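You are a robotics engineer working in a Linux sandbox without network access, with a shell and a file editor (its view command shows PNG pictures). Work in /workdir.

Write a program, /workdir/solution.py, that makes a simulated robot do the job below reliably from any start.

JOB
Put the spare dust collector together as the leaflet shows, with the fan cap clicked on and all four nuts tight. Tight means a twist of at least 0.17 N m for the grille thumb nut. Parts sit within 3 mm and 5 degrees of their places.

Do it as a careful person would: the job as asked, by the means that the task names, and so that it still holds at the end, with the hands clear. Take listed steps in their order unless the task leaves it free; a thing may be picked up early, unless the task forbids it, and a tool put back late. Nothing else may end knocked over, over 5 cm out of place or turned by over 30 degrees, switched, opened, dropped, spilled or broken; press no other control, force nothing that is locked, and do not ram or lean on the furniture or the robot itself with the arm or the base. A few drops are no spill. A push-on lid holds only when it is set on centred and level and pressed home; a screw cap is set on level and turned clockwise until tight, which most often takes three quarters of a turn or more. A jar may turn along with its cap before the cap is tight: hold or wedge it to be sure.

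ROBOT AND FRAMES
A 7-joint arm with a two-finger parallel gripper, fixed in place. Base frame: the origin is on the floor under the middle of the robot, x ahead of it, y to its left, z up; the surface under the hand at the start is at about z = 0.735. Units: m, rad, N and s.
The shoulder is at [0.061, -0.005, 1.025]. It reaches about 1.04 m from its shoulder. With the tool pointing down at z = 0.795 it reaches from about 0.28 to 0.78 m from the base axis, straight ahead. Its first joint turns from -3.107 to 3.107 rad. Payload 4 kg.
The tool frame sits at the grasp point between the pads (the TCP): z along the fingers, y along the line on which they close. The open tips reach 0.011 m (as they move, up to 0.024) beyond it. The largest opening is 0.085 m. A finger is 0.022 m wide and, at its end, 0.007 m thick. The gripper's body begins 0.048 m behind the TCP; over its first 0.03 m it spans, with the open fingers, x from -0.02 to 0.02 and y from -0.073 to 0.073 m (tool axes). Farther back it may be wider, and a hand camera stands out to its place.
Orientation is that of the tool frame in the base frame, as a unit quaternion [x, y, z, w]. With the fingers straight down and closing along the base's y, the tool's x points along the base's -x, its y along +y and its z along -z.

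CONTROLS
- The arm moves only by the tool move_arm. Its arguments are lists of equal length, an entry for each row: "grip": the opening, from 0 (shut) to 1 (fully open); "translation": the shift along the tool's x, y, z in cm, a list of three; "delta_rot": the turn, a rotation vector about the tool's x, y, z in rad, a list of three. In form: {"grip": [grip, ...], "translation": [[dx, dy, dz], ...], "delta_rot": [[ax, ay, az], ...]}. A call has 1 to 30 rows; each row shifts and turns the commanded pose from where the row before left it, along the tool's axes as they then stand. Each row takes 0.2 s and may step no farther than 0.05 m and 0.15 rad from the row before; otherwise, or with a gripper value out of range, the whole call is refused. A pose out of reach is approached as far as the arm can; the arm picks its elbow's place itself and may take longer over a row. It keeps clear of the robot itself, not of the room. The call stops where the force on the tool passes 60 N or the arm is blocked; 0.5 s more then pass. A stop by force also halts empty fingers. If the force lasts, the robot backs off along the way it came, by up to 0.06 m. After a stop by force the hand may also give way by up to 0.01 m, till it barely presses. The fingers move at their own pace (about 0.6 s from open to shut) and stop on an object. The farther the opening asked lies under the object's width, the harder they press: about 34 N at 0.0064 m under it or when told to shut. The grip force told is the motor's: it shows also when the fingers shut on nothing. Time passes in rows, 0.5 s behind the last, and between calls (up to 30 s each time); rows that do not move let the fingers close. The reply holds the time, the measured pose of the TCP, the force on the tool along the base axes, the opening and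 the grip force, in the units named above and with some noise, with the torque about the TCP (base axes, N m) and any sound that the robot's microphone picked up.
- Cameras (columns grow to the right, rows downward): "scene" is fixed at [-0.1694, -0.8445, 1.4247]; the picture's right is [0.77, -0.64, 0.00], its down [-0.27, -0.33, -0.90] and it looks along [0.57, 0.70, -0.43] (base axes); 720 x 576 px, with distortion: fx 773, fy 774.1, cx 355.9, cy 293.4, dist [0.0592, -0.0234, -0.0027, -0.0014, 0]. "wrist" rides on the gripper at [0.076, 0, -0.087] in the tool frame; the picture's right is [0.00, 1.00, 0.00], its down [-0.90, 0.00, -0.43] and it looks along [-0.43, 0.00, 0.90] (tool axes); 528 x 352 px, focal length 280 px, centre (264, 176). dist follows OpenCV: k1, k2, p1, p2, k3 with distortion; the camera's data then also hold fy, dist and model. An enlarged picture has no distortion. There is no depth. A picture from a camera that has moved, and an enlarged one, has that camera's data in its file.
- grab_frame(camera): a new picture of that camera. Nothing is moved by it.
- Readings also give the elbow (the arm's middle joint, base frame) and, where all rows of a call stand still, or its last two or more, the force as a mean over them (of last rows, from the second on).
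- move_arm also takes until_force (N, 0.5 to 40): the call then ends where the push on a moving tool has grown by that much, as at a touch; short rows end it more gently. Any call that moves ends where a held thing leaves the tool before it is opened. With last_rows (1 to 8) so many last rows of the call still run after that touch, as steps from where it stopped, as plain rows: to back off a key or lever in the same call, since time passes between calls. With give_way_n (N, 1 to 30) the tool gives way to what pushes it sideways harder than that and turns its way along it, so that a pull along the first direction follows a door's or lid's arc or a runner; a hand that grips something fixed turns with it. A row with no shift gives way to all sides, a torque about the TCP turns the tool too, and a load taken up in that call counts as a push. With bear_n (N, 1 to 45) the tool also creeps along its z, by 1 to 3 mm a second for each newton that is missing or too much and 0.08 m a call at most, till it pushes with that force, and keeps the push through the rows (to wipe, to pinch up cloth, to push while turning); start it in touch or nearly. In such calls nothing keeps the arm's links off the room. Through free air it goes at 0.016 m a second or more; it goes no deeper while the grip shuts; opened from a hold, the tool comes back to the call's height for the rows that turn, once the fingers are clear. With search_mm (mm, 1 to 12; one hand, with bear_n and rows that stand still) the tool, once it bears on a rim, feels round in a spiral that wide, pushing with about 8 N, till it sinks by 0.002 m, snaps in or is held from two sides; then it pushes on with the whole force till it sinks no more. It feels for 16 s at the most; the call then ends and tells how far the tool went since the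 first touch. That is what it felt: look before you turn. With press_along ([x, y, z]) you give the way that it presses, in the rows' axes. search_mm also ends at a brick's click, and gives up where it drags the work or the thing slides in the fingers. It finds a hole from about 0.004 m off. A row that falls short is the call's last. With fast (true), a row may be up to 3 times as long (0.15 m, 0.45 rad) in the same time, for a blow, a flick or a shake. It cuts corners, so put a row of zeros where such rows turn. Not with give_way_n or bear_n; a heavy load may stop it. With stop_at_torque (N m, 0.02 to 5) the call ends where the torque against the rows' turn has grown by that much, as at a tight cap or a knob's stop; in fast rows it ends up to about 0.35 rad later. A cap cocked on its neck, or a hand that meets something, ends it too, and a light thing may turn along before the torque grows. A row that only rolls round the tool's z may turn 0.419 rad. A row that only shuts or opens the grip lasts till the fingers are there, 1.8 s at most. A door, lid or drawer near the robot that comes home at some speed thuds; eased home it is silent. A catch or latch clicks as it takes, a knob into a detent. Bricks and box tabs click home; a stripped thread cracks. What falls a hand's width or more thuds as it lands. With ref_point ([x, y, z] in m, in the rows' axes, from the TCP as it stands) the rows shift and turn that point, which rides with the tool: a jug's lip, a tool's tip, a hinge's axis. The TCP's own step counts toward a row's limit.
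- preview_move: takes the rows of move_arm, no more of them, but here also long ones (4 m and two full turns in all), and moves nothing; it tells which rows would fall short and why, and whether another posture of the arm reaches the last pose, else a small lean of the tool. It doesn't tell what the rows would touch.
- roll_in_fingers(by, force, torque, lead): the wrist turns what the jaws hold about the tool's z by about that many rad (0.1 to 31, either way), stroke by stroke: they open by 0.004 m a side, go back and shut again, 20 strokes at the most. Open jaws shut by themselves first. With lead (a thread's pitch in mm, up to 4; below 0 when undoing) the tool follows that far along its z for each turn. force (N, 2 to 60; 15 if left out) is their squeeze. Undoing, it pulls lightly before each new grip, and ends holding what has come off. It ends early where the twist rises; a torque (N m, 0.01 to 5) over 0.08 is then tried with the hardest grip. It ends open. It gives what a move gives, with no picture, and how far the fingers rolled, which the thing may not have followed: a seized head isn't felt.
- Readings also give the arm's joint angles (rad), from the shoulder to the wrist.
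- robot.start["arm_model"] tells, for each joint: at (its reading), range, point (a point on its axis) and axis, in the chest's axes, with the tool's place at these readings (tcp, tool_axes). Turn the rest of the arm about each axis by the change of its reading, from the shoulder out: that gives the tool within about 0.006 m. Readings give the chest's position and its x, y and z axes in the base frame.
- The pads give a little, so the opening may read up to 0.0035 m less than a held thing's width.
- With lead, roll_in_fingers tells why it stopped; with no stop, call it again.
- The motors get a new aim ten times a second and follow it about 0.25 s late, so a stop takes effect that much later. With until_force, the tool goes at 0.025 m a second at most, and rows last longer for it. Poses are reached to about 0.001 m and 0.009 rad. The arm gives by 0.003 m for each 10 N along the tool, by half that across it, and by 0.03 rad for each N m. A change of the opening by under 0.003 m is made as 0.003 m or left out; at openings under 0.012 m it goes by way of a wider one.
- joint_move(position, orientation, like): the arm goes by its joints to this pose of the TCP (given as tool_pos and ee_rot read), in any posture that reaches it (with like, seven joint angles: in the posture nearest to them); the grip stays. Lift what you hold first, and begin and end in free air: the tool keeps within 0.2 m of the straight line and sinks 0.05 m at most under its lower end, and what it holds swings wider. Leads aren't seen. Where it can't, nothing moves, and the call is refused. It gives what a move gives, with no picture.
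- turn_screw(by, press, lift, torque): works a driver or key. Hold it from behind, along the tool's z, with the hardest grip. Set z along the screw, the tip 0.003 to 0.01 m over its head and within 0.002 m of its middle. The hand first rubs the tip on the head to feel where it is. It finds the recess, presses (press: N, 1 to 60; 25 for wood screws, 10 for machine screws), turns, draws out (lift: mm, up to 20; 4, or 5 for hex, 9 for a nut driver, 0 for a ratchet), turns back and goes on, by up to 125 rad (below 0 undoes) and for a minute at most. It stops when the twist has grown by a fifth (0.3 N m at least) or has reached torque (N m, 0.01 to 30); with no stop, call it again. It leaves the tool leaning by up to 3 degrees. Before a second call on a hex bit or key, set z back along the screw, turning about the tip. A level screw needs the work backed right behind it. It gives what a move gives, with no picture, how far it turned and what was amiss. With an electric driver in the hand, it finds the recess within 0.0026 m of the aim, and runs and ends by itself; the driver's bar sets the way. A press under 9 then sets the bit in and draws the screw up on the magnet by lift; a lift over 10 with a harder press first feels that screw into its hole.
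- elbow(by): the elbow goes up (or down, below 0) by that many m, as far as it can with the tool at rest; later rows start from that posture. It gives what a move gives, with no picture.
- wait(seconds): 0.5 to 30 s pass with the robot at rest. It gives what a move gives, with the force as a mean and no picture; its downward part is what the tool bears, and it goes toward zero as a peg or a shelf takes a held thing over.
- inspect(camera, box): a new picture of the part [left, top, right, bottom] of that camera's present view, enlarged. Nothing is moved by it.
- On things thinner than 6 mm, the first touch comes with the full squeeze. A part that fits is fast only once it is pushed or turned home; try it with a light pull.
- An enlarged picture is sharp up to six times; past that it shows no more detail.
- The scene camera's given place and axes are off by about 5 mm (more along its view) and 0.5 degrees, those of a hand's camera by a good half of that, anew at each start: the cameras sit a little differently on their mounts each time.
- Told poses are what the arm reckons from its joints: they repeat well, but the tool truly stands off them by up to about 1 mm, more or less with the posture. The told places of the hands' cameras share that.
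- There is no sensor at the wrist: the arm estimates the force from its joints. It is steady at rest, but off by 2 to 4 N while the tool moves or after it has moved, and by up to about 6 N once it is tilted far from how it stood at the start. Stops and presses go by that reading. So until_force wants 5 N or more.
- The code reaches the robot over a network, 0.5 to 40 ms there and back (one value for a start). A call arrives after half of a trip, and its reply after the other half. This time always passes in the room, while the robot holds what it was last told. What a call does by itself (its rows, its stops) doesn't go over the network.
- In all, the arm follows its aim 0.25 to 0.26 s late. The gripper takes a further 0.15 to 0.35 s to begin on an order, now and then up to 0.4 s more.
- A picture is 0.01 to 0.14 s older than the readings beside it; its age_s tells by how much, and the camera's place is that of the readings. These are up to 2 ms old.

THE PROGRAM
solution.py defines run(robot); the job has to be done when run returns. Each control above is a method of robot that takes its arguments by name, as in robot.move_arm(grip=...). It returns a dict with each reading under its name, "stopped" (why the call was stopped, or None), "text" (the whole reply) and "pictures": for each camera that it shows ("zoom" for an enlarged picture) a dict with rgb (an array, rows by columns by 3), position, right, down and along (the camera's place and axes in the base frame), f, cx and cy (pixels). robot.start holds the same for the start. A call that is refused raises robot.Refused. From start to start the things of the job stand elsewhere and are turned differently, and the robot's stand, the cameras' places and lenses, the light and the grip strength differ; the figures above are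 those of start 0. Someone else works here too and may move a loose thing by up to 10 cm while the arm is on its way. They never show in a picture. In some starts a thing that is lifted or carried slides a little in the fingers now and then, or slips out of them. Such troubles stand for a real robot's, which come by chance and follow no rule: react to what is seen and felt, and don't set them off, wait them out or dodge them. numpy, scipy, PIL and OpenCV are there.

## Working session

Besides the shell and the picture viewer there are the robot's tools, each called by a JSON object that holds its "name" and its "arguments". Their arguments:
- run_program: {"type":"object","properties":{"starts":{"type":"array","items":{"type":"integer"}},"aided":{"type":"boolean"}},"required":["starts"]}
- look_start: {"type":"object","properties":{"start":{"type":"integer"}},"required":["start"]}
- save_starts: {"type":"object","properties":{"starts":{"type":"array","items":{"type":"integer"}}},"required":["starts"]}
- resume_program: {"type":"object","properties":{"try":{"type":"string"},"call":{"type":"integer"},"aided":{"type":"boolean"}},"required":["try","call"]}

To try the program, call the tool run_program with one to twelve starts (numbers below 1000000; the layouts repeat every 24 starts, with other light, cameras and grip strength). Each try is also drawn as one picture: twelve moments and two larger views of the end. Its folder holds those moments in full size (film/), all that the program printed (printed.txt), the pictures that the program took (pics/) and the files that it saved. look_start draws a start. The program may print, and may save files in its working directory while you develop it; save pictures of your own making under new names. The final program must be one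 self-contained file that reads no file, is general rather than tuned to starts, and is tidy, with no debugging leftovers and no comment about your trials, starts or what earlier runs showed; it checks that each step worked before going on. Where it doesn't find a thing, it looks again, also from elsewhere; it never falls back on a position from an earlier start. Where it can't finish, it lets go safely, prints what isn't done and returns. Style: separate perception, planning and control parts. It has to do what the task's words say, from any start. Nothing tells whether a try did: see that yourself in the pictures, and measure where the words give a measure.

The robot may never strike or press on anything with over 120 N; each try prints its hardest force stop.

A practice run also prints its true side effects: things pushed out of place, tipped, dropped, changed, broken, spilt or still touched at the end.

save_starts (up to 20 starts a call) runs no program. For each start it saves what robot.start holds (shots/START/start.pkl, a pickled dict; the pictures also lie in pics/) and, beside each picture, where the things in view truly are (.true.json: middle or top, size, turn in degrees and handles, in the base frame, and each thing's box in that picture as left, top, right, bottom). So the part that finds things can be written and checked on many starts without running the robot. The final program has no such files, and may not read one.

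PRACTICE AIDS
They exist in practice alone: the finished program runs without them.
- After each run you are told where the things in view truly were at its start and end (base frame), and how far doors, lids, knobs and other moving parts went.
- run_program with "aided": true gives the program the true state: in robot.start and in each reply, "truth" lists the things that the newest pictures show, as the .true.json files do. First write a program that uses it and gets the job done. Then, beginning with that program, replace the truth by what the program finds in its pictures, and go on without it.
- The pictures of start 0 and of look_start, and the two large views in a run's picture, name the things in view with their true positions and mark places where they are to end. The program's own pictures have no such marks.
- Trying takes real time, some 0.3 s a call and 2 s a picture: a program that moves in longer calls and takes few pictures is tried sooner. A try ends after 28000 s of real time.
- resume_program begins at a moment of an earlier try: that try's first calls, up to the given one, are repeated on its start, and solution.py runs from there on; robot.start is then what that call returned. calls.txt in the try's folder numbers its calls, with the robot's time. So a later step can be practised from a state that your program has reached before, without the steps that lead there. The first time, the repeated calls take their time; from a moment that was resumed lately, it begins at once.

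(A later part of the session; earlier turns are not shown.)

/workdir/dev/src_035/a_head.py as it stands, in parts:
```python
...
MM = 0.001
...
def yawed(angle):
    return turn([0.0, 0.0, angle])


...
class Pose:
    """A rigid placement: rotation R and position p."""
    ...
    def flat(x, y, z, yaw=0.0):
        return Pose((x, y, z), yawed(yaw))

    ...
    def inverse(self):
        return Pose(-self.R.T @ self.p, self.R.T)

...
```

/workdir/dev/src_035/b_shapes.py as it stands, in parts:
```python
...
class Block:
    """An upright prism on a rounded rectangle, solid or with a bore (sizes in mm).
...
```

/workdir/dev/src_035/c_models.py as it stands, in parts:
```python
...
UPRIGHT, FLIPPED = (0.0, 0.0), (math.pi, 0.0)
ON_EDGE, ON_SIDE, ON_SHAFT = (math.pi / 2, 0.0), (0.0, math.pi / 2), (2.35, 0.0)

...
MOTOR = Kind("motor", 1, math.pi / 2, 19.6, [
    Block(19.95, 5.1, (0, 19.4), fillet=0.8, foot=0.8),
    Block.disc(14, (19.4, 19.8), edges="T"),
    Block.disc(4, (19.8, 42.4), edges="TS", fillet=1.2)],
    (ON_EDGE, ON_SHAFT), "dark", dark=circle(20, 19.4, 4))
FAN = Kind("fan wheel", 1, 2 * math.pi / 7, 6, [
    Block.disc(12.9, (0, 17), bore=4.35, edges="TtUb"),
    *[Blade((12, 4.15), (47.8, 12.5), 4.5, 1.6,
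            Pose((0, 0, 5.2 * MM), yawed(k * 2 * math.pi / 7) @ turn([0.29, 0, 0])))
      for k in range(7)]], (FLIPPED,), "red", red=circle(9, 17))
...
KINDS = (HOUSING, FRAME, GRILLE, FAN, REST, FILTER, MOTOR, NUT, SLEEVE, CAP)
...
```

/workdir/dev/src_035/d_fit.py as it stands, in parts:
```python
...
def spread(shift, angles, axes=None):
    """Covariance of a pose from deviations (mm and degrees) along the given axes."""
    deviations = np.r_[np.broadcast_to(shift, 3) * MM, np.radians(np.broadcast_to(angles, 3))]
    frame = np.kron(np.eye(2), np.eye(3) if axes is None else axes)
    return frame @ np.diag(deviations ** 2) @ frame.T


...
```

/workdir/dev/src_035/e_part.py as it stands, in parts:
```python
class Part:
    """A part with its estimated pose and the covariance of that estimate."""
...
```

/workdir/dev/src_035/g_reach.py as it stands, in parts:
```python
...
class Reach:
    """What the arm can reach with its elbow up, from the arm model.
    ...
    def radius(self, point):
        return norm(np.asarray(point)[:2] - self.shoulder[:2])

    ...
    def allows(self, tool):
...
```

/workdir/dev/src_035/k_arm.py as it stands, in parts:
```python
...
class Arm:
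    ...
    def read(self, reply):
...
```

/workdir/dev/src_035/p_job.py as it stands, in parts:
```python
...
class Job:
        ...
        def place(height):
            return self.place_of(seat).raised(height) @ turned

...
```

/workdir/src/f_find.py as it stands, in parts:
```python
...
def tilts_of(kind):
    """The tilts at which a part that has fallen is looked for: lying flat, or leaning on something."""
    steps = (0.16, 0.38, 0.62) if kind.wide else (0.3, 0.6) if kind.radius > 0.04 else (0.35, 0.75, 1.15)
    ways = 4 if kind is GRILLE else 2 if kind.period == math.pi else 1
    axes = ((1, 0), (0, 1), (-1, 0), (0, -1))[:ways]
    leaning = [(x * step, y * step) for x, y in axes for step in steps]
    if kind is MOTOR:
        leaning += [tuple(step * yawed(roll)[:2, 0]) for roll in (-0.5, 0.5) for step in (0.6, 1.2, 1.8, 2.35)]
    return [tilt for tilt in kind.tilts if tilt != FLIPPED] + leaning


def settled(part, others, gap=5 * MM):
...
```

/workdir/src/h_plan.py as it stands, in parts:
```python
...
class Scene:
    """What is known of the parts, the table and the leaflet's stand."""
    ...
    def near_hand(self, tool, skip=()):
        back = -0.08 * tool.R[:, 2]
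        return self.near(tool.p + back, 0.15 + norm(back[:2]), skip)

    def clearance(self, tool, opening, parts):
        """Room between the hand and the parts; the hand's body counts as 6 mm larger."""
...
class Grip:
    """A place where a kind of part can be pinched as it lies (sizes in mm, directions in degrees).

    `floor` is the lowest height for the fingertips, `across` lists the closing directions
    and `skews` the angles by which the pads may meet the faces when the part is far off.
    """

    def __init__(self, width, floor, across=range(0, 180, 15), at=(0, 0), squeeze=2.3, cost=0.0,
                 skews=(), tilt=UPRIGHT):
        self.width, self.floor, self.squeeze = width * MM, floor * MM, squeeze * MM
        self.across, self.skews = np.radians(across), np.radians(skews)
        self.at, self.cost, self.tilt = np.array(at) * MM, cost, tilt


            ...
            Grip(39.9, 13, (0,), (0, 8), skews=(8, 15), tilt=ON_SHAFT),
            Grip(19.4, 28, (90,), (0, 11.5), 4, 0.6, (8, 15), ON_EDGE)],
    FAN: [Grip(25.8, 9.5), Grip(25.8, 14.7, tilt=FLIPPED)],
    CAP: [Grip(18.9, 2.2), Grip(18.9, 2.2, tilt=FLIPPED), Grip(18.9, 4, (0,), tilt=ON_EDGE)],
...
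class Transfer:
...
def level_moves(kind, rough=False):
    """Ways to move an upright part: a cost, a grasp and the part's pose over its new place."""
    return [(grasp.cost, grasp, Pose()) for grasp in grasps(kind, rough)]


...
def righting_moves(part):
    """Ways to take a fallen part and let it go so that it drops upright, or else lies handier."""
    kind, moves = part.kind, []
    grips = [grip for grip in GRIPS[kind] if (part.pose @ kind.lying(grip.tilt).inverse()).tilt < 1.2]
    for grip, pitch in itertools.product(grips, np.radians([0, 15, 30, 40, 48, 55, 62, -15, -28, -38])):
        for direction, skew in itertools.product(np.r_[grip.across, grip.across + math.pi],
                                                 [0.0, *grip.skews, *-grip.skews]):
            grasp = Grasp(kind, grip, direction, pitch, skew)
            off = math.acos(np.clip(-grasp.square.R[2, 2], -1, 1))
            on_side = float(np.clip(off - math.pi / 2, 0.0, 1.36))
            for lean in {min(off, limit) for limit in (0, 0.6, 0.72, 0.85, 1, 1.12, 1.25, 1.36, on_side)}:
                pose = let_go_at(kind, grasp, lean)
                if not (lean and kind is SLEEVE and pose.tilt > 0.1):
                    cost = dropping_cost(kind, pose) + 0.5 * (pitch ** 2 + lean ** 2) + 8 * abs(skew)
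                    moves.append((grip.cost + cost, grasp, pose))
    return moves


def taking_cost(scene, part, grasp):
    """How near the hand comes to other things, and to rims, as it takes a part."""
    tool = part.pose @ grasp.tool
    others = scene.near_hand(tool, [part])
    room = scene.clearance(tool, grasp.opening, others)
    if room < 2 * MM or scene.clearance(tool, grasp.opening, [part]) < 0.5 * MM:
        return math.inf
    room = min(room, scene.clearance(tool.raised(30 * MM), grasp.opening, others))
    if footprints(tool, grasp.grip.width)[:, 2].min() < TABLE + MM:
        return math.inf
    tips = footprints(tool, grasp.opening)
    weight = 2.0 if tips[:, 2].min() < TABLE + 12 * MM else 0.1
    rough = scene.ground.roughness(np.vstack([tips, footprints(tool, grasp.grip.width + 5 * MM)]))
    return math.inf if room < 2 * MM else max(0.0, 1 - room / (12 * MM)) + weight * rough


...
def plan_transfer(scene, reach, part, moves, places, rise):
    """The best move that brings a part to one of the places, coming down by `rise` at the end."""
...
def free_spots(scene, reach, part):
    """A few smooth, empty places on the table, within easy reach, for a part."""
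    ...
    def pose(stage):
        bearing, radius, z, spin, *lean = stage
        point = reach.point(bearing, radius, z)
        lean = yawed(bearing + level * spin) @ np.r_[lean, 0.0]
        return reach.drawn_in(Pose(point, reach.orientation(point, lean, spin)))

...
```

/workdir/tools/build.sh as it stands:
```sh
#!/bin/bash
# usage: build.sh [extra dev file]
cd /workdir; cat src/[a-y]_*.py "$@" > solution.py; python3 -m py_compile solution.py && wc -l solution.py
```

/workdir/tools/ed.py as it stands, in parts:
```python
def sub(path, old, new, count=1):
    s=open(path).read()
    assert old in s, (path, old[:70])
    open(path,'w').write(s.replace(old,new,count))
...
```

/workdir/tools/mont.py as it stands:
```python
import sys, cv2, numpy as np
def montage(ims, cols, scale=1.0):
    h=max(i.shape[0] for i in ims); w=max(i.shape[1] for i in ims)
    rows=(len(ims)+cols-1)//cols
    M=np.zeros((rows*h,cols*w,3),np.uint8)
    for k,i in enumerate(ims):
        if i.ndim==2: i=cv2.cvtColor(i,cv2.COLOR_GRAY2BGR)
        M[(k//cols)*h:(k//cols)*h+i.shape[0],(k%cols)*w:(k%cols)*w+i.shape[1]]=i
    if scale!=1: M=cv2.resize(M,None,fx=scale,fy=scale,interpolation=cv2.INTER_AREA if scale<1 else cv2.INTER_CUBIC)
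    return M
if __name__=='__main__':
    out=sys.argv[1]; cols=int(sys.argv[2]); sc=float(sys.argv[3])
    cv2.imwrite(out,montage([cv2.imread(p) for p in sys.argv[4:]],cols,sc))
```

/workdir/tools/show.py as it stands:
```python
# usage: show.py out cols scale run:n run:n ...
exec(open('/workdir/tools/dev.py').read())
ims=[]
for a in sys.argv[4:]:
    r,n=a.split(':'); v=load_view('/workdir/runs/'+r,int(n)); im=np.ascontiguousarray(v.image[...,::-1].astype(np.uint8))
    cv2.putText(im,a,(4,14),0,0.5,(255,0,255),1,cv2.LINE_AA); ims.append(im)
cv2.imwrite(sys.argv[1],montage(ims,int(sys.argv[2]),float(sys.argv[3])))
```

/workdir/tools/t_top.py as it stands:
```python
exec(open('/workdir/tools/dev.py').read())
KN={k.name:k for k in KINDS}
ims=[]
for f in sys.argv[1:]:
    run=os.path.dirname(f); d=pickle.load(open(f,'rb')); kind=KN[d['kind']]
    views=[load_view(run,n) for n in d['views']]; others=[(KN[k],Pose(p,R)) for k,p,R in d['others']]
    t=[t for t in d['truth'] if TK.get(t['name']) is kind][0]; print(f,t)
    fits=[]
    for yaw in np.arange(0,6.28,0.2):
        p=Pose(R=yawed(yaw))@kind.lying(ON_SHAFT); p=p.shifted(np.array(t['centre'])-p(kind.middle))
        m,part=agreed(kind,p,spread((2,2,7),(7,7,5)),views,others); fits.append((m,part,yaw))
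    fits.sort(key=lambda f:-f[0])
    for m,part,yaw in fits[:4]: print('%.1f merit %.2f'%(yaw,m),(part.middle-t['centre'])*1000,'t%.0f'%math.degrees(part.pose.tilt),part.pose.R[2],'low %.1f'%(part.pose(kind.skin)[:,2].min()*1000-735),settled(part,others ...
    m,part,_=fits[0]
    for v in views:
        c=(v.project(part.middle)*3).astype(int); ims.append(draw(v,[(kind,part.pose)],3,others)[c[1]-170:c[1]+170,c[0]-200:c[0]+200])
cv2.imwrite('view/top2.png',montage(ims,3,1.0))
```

```bash
cd /workdir && for s in 216 217 218 219 221 222 223 226 227 229 230 231; do echo "== $s: $(grep -E "DROP|thud|examine 0\.[5-9]|examine 1|trace False|install DONE|cannot|fetch SETBACK|FAILURE" runs/036_start$s/log.txt | grep -v 'housing mid' | sed -E 's/^#([0-9]+) t[0-9]+ r[0-9]+ +/#\1 /; s/DROP ([a-z]+).*/\nD-\1/; s/TEXT heard: thud.*/THUD/; s/examine ([0-9.]+).*TRUE \[.* ([0-9]+)\.\] foot.* tilt ([0-9]+)/z\2t\3/; s/trace False.*TRUE \[.* ([0-9]+)\.\] foot.* tilt ([0-9]+)/LOST(z\1t\2)/; s/install DONE.*/DONE/; s/fetch SETBACK the //; s/install SETBACK the //; s/#[0-9]+ //' | tr '\n' ' ' | sed 's/  */ /g')"; done; ls runs/036_*/stuck*.pkl
```

```text
== 216:  D-motor z26t126 z22t0 D-motor z37t15 D-motor THUD z31t90 z22t0 D-motor THUD z37t17 DONE D-fan z49t46 z8t0 D-fan z11t167 fingers do not close on the fan wheel z11t167 fingers do not close on the fan wheel z11t167 fingers do not close on the fan wheel z11t167 fingers do not close on the fan wheel z11t167 fingers do not close on the fan wheel z11t167 fingers do not close on the fan wheel z11t167 fingers do not close on the fan wheel z11t168 fan wheel has left the fingers z10t171 fan wheel has left the fingers z10t174 z8t0 D-fan z34t150 fingers do not close on the fan wheel z34t150 z8t0 DONE 
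== 217:  D-motor THUD z33t0 z22t0 D-motor THUD z33t0 D-motor THUD z37t18 z22t0 D-motor LOST(z20t90) FAILURE no motor was found 
== 218:  D-motor THUD z36t10 D-motor THUD z33t0 D-motor THUD z41t0 D-motor z33t0 DONE D-fan THUD z37t29 z8t0 D-fan z35t23 LOST(z8t0) z8t0 D-fan z50t39 z8t0 DONE 
== 219:  D-motor THUD z22t0 D-motor THUD z37t12 D-motor THUD z41t0 D-motor z33t0 DONE D-fan z48t32 z8t0 D-fan z33t150 z8t0 D-fan z48t45 z8t0 DONE 
== 221: THUD z37t13 z35t7 D-motor THUD z33t0 THUD z38t23 THUD arm was stopped on its way z37t17 D-motor THUD z33t0 D-motor THUD z22t0 DONE D-fan LOST(z58t70) FAILURE no fan wheel was found 
== 222:  D-motor THUD z26t126 z20t90 motor is not between the fingers z20t90 z22t0 D-motor THUD z33t0 D-motor THUD z33t0 D-motor THUD z33t0 DONE D-fan z31t19 z8t0 D-fan z47t48 z8t0 D-fan z32t19 z8t0 DONE 
== 223:  D-motor z27t131 z20t90 motor is not between the fingers z20t90 z22t0 D-motor z20t90 z22t0 D-motor z41t0 D-motor z31t90 motor cannot be taken z31t90 FAILURE the motor cannot be taken 
== 226:  D-motor z22t0 D-motor THUD z33t0 D-motor LOST(z26t126) FAILURE not seen in the housing 
== 227:  D-motor z31t90 motor cannot be taken z31t90 FAILURE the motor cannot be taken 
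== 229:  D-motor THUD z33t0 D-motor z26t126 z26t126 LOST(z26t126) FAILURE not seen in the housing 
== 230:  D-motor z33t93 z22t0 D-motor THUD z33t0 D-motor LOST(z24t90) z24t90 z22t0 D-motor z33t0 DONE D-fan z58t26 z8t0 D-fan z49t47 z8t0 D-fan z12t180 z8t0 DONE 
== 231:  D-motor LOST(z20t90) z20t90 z22t0 D-motor z31t90 z22t0 D-motor z20t90 z22t0 z22t0 D-motor z31t90 motor cannot be taken z31t90 FAILURE the motor cannot be taken 
runs/036_start223/stuck274.pkl
runs/036_start223/stuck288.pkl
runs/036_start227/stuck089.pkl
runs/036_start227/stuck103.pkl
runs/036_start231/stuck325.pkl
runs/036_start231/stuck339.pkl
```

```bash
cd /workdir && grep -n -E "wheel|TEXT" runs/036_start216/log.txt | sed -n '18,75p' | grep -v -E "install SETBACK|fetch SETBACK|trace True" | sed -E 's/^[0-9]+:(#[0-9]+) t[0-9]+ r[0-9]+ +/\1 /; s/  */ /g; s/\[ /[/g' | cut -c1-175 | head -40
```

```text
#395 match v395 fan wheel: sup 0.71 share 0.98 d [0.45 0.33 1.22] [0.29 -0. 0. ] surprise 0.5 [396.4 423.7 2.0 y-59.6 t0.4]
#398 match v398 fan wheel: sup 0.69 share 0.81 d [-0.34 -0.42 -1.66] [0. 0.1 -0.09] surprise 3.0 [396.0 423.3 0.3 y-59.7 t0.4]
#399 take fan wheel from tilt 1 pitch 0 skew 0 at [0. 0.] w 26.0 ff 18.5 in-hand offset [0. 0.45 -0.86] [0.11 -0. -0. ] q [0.9 0.85 0.02 1.5 -0.03 0.78 -0.34]
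#401 match v401 fan wheel: sup 0.67 share 0.73 d [-0.07 -0.43 -0.58] [-0.45 -0.22 -0.03] surprise 1.6 [396.0 423.4 20.4 y-59.7 t0.1]
#403 match v403 fan wheel: sup 0.60 share 0.75 d [0.41 -0.02 0.48] [0.51 -0.01 -0.17] surprise 1.8 [650.6 174.2 109.4 y-69.8 t0.7]
#405 DROP fan wheel [-73.35 63.02]
#424 examine 0.70 fan wheel mid [775.87 98.18 11.48] y143 t167 TRUE [775. 99. 11.] foot -13 yaw 127.0 tilt 167
#427 match v427 fan wheel: sup 0.62 share 0.86 d [-0.64 0.04 0.43] [-0.25 0.41 0.04] surprise 3.9 [773.4 98.4 20.2 y140.9 t167.3]
#430 take SETBACK the fingers do not close on the fan wheel
#444 examine 0.72 fan wheel mid [776.08 99.39 11.2 ] y149 t167 TRUE [775. 100. 11.] foot -13 yaw 127.0 tilt 167
#447 match v447 fan wheel: sup 0.58 share 0.82 d [-0.46 0.16 -0.26] [-0.02 0.16 -0.1 ] surprise 2.1 [773.7 99.7 19.3 y148.9 t166.7]
#450 take SETBACK the fingers do not close on the fan wheel
#464 examine 0.72 fan wheel mid [776.02 98.9 11.9 ] y-105 t167 TRUE [775. 100. 11.] foot -13 yaw 128.0 tilt 167
#467 match v467 fan wheel: sup 0.66 share 0.86 d [-0.07 0.29 -0.11] [-0.27 0.3 0.03] surprise 1.2 [774.1 99.3 20.1 y-107.2 t167.2]
#468 TEXT stopped in row 1: the held thing left the tool; the commanded pose is now the measured one F [-0.6 -2.25 0.49] w 25.3
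#470 take SETBACK the fingers do not close on the fan wheel
#484 examine 0.72 fan wheel mid [775.62 99.51 10.94] y154 t167 TRUE [775. 100. 11.] foot -13 yaw 128.0 tilt 167
#487 match v487 fan wheel: sup 0.62 share 0.81 d [-0.68 0.33 -0.91] [-0.07 0.27 -0.14] surprise 3.4 [773.0 99.8 18.6 y153.7 t166.9]
#490 take SETBACK the fingers do not close on the fan wheel
#504 examine 0.72 fan wheel mid [775.61 99.67 11.74] y131 t167 TRUE [775. 100. 11.] foot -12 yaw 129.0 tilt 167
#507 match v507 fan wheel: sup 0.67 share 0.88 d [-0.08 0.13 -0.07] [-0.42 0.04 -0.29] surprise 1.4 [773.7 100.2 19.9 y127.3 t167.1]
#510 take SETBACK the fingers do not close on the fan wheel
#524 examine 0.72 fan wheel mid [776.02 100.53 10.45] y-12 t167 TRUE [775. 100. 11.] foot -12 yaw 129.0 tilt 167
#527 match v527 fan wheel: sup 0.60 share 0.86 d [-0.51 0.53 -0.05] [-0.33 0.67 0.09] surprise 3.4 [773.7 101.3 19.4 y-15.5 t167.6]
#530 take SETBACK the fingers do not close on the fan wheel
#544 examine 0.72 fan wheel mid [775.88 99.91 11.19] y-18 t168 TRUE [775. 100. 11.] foot -12 yaw 130.0 tilt 167
#547 match v547 fan wheel: sup 0.61 share 0.85 d [-0.32 0.07 0.18] [-0.25 0.39 0.12] surprise 2.1 [773.8 100.3 19.7 y-20.8 t167.9]
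#550 take SETBACK the fingers do not close on the fan wheel
#564 examine 0.74 fan wheel mid [775.61 100.18 10.67] y135 t168 TRUE [775. 100. 11.] foot -12 yaw 130.0 tilt 168
#567 match v567 fan wheel: sup 0.62 share 0.87 d [-0.26 -0.69 0.54] [-0.69 0.57 -0.07] surprise 3.2 [773.6 99.9 19.9 y127.9 t168.1]
#569 take fan wheel from tilt 168 pitch -38 skew 0 at [0. 0.] w 25.3 ff 28.6 in-hand offset [0.01 -0.05 0.32] [-0.07 -0.02 0. ] q [-0.15 1.33 -0.14 0.54 -0.49 1.35 -1.02]
#570 TEXT stopped in row 3: the held thing left the tool; the commanded pose is now the measured one F [-0.5 -1.5 -0.5] w 23.5
#571 match v571 fan wheel: sup 0.12 share 0.82 d [0.19 3.66 -4.33] [-2.42 1.52 -1.49] surprise 11.2 [775.1 104.1 33.3 y105.2 t168.4]
#571 match v571 fan wheel: sup 0.20 share 1.00 d [-2.13 -1.9 -16.65] [-11.2 -7.83 1.22] surprise 49.9 [771.4 99.7 20.5 y85.2 t156.1]
```

```bash
cd /workdir && export OMP_NUM_THREADS=1 OPENBLAS_NUM_THREADS=1 && cat > tools/t_stuck.py <<'EOF'
exec(open('/workdir/tools/dev.py').read())
KN={k.name:k for k in KINDS}
def load_scene(f):
    d=pickle.load(open(f,'rb')); sc=Scene(); sc.ground.map=d['ground']; sc.ground.known=d['known']
    if d['stand']: sc.stand=Block(d['stand'][2]/MM,0,(-60,2),place=Pose(d['stand'][0],d['stand'][1]))
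    for n,p,R,fit in d['parts']:
        q=Part(KN[n],Pose(p,R),spread(1,1)); q.fitted=fit; sc.parts.append(q)
    H=sc.parts[0].pose
    inside=[q for q in sc.parts[1:] if not q.fitted and np.abs(H.inverse()(q.middle)[:2]).max()<0.1]
    return sc,Reach(d['start']),H,inside
def plan(sc,reach,part):
    places=[Pose.flat(*s,k*math.pi/6) for s in free_spots(sc,reach,part) for k in range(12)]
    return plan_transfer(sc,reach,part,righting_moves(part) if part.fallen else level_moves(part.kind,True),places,0.06)
if __name__=='__main__':
  for f in sys.argv[1:]:
    sc,reach,H,inside=load_scene(f)
    for part in inside:
        L=H.inverse()@part.pose; t0=time.time(); T=plan(sc,reach,part)
        print(f[5:],part.kind.name,'mid',L(part.kind.middle)*1000,'axis',L.R[:,2],'r %.2f'%reach.radius(part.middle),'%.0fs'%(time.time()-t0),T and (round(T.grasp.grip.width*1000),round(math.degrees(T.grasp.pitch)),round(math.degrees(T.grasp.skew)),round(T.cost,1)))
        if T is None:
            rows={}
            for c,g,a in (righting_moves(part) if part.fallen else level_moves(part.kind,True)):
                tool=part.pose@g.tool
                if g not in rows and reach.allows(tool): rows[g]=(sc.clearance(tool,g.opening,sc.near_hand(tool,[part]))*1000,sc.clearance(tool,g.opening,[part])*1000,sc.clearance(tool,g.grip.width+5*MM,sc.near_hand(tool,[part]))*1000)
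            for g,r in sorted(rows.items(),key=lambda x:-x[1][0])[:3]: print('    w',round(g.grip.width*1000),'pitch',round(math.degrees(g.pitch)),'skew',round(math.degrees(g.skew)),np.array(r))
EOF
python3 tools/t_stuck.py runs/036_start223/stuck274.pkl runs/036_start227/stuck089.pkl runs/036_start231/stuck325.pkl
```

```text
036_start223/stuck274.pkl motor mid [ 17.82 -49.37  29.18] axis [-0.11  0.99 -0.  ] r 0.49 2s None
    w 19 pitch -28 skew 15 [-0.27  5.02 -1.47]
    w 19 pitch 30 skew -15 [-0.33  4.95 -1.41]
    w 19 pitch -38 skew 15 [-0.58  5.08 -1.49]
036_start227/stuck089.pkl motor mid [-49.34   4.45  30.73] axis [ 0.95 -0.3  -0.  ] r 0.62 2s None
    w 40 pitch 40 skew 15 [-0.64  8.4  -1.67]
    w 40 pitch -28 skew -15 [-1.09  8.4  -0.94]
    w 40 pitch 62 skew 15 [-1.22  7.74 -1.52]
036_start231/stuck325.pkl motor mid [ 47.89 -20.2   30.38] axis [-0.82  0.57  0.  ] r 0.50 2s None
    w 40 pitch 48 skew 8 [-1.48  7.24 -1.61]
    w 40 pitch 40 skew 15 [-2.02  8.4  -1.51]
    w 40 pitch 30 skew 15 [-2.13  8.4  -1.63]
```

```bash
cd /workdir && export OMP_NUM_THREADS=1 OPENBLAS_NUM_THREADS=1 && python3 - <<'EOF'
exec(open('tools/ed.py').read())
sub('src/c_models.py','(2.35, 0.0)','(2.2, 0.0)')
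sub('src/f_find.py','''    if kind is MOTOR:
        leaning += [tuple(step * yawed(roll)[:2, 0]) for roll in (-0.5, 0.5) for step in (0.6, 1.2, 1.8, 2.35)]
''','''    if kind is MOTOR:
        leaning += [tuple(step * yawed(roll)[:2, 0]) for roll in (-0.5, 0.5) for step in (0.6, 1.2, 1.8, 2.3)]
    elif kind is FAN:
        leaning += [(0.9, 0.0), (1.2, 0.0)]
''')
sub('src/h_plan.py','''            Grip(19.4, 28, (90,), (0, 11.5), 4, 0.6, (8, 15), ON_EDGE)],
    FAN: [Grip(25.8, 9.5), Grip(25.8, 14.7, tilt=FLIPPED)],''','''            Grip(19.4, 28, (90,), (0, 11.5), 4, 0.6, (8, 15), ON_EDGE),
            *[Grip(8, 12, (0,), (0, y), 8, 0.8, tilt=ON_EDGE) for y in (-12, -17, -22)]],
    FAN: [Grip(25.8, 9.5), Grip(25.8, 13.2, tilt=FLIPPED, touch=1.5)],''')
sub('src/h_plan.py','''    and `skews` the angles by which the pads may meet the faces when the part is far off.
''','''    and `skews` the angles by which the pads may meet the faces when the part is far off.
    With `touch` the open fingertips may come to rest on the part that far before their place.
''')
sub('src/h_plan.py','''                 skews=(), tilt=UPRIGHT):''','''                 skews=(), tilt=UPRIGHT, touch=0.0):''')
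sub('src/h_plan.py','''self.at, self.cost, self.tilt = np.array(at) * MM, cost, tilt''','''self.at, self.cost, self.tilt, self.touch = np.array(at) * MM, cost, tilt, touch * MM''')
sub('src/h_plan.py','''scene.clearance(tool, grasp.opening, [part]) < 0.5 * MM:''','''scene.clearance(tool, grasp.opening, [part]) < 0.5 * MM - grasp.grip.touch:''')
sub('src/h_plan.py','''.inverse()).tilt < 1.2]''','''.inverse()).tilt < 1.35]''')
EOF
python3 tools/t_stuck.py runs/036_start223/stuck274.pkl runs/036_start227/stuck089.pkl runs/036_start231/stuck325.pkl; timeout 400 python3 tools/t_sus.py runs/036_start226 runs/036_start229 runs/036_start221 runs/035_start216 runs/035_start221
```

```text
036_start223/stuck274.pkl motor mid [ 17.82 -49.37  29.18] axis [-0.11  0.99 -0.  ] r 0.49 1s (8, -28, 0, np.float64(1.9))
036_start227/stuck089.pkl motor mid [-49.34   4.45  30.73] axis [ 0.95 -0.3  -0.  ] r 0.62 1s (8, 30, 0, np.float64(2.0))
036_start231/stuck325.pkl motor mid [ 47.89 -20.2   30.38] axis [-0.82  0.57  0.  ] r 0.50 1s (8, 40, 0, np.float64(2.2))
036_start226 215 motor IN tilt 126 z 26 15s n 0 rank [] <<< 
14 / 15 mean 13.6s max 15.7s
```

```bash
cd /workdir && export OMP_NUM_THREADS=1 OPENBLAS_NUM_THREADS=1 && python3 tools/t_top.py runs/036_start226/loc215.pkl | cut -c1-200; grep -E "examine|DROP" runs/036_start229/log.txt | tail -5 | cut -c1-150; tail -12 runs/036_start229/log.txt | cut -c1-170; python3 tools/show.py view/top.png 3 0.9 036_start226:215 036_start226:217 036_start226:219
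```

```text
runs/036_start226/loc215.pkl {'name': 'fan motor', 'centre': [0.655, 0.122, 0.761], 'size': [0.04, 0.04, 0.043], 'yaw': -126.0, 'tilt': 126, 'foot_top_z': [0.732, 0.79]}
2.8 merit 0.75 [ 0.53 -0.79 -2.89] t126 [ 0.01  0.81 -0.59] low 7.5 True
2.4 merit 0.74 [ 0.58 -0.83 -2.93] t126 [ 0.    0.81 -0.59] low 7.4 True
2.6 merit 0.74 [ 0.54 -0.8  -2.9 ] t126 [ 0.01  0.81 -0.59] low 7.4 True
2.2 merit 0.69 [ 0.16 -0.24 -1.13] t126 [ 0.04  0.81 -0.59] low 9.2 True
#66 t109 r174 DROP motor [ 54.23 -33.88]
#85 t145 r266 examine 0.98 motor mid [694.82  94.67  31.98] y0 t0 TRUE [695.  95.  33.] foot 11 yaw -90.0 tilt 0
#112 t190 r328 DROP motor [-47.43  50.88]
#131 t226 r400 examine 0.56 motor mid [619.34 161.45  39.15] y34 t54 TRUE [609. 177.  26.] foot -3 yaw 124.0 tilt 126
#137 t231 r408 examine 0.54 motor mid [611.41 173.43  31.06] y-147 t90 TRUE [609. 177.  26.] foot -3 yaw 124.0 tilt 126
#108 t183 r318   match v108 motor: sup 0.97 share 0.83 d [ 0.4  -0.12  0.17] [-0.03  0.22 -0.28] surprise 1.1 [394.2 344.0 20.2 y89.9 t0.3]
#110 t187 r325   match v110 motor: sup 0.94 share 0.83 d [0.25 0.02 0.25] [ 0.06  0.04 -0.12] surprise 0.7 [647.7 129.2 112.2 y89.0 t0.4]
#112 t190 r328 DROP motor [-47.43  50.88]
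#114 t192 r330 install SETBACK dropped on purpose
#114 t192 r330 put_back 
#118 t198 r336 seek_assembly 
#131 t226 r400 examine 0.56 motor mid [619.34 161.45  39.15] y34 t54 TRUE [609. 177.  26.] foot -3 yaw 124.0 tilt 126
#137 t231 r408 examine 0.54 motor mid [611.41 173.43  31.06] y-147 t90 TRUE [609. 177.  26.] foot -3 yaw 124.0 tilt 126
#137 t231 r408 trace False 0 motor near [599.55 180.99 885.43] TRUE [609. 177.  26.] foot -3 yaw 124.0 tilt 126
#137 t231 r408 SURVEY motor TRUE [609. 177.  26.] foot -3 yaw 124.0 tilt 126
#137 t231 r408 FAILURE not seen in the housing
#137 t231 r408 put_back 
```

View /workdir/view/top.png

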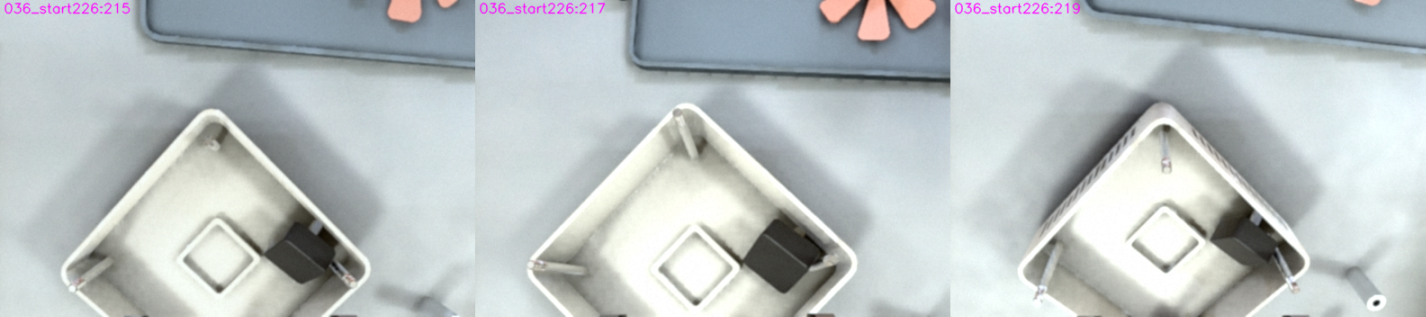

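```bash
cd /workdir; tools/build.sh dev/debug.py
```

```text
2438 solution.py
```

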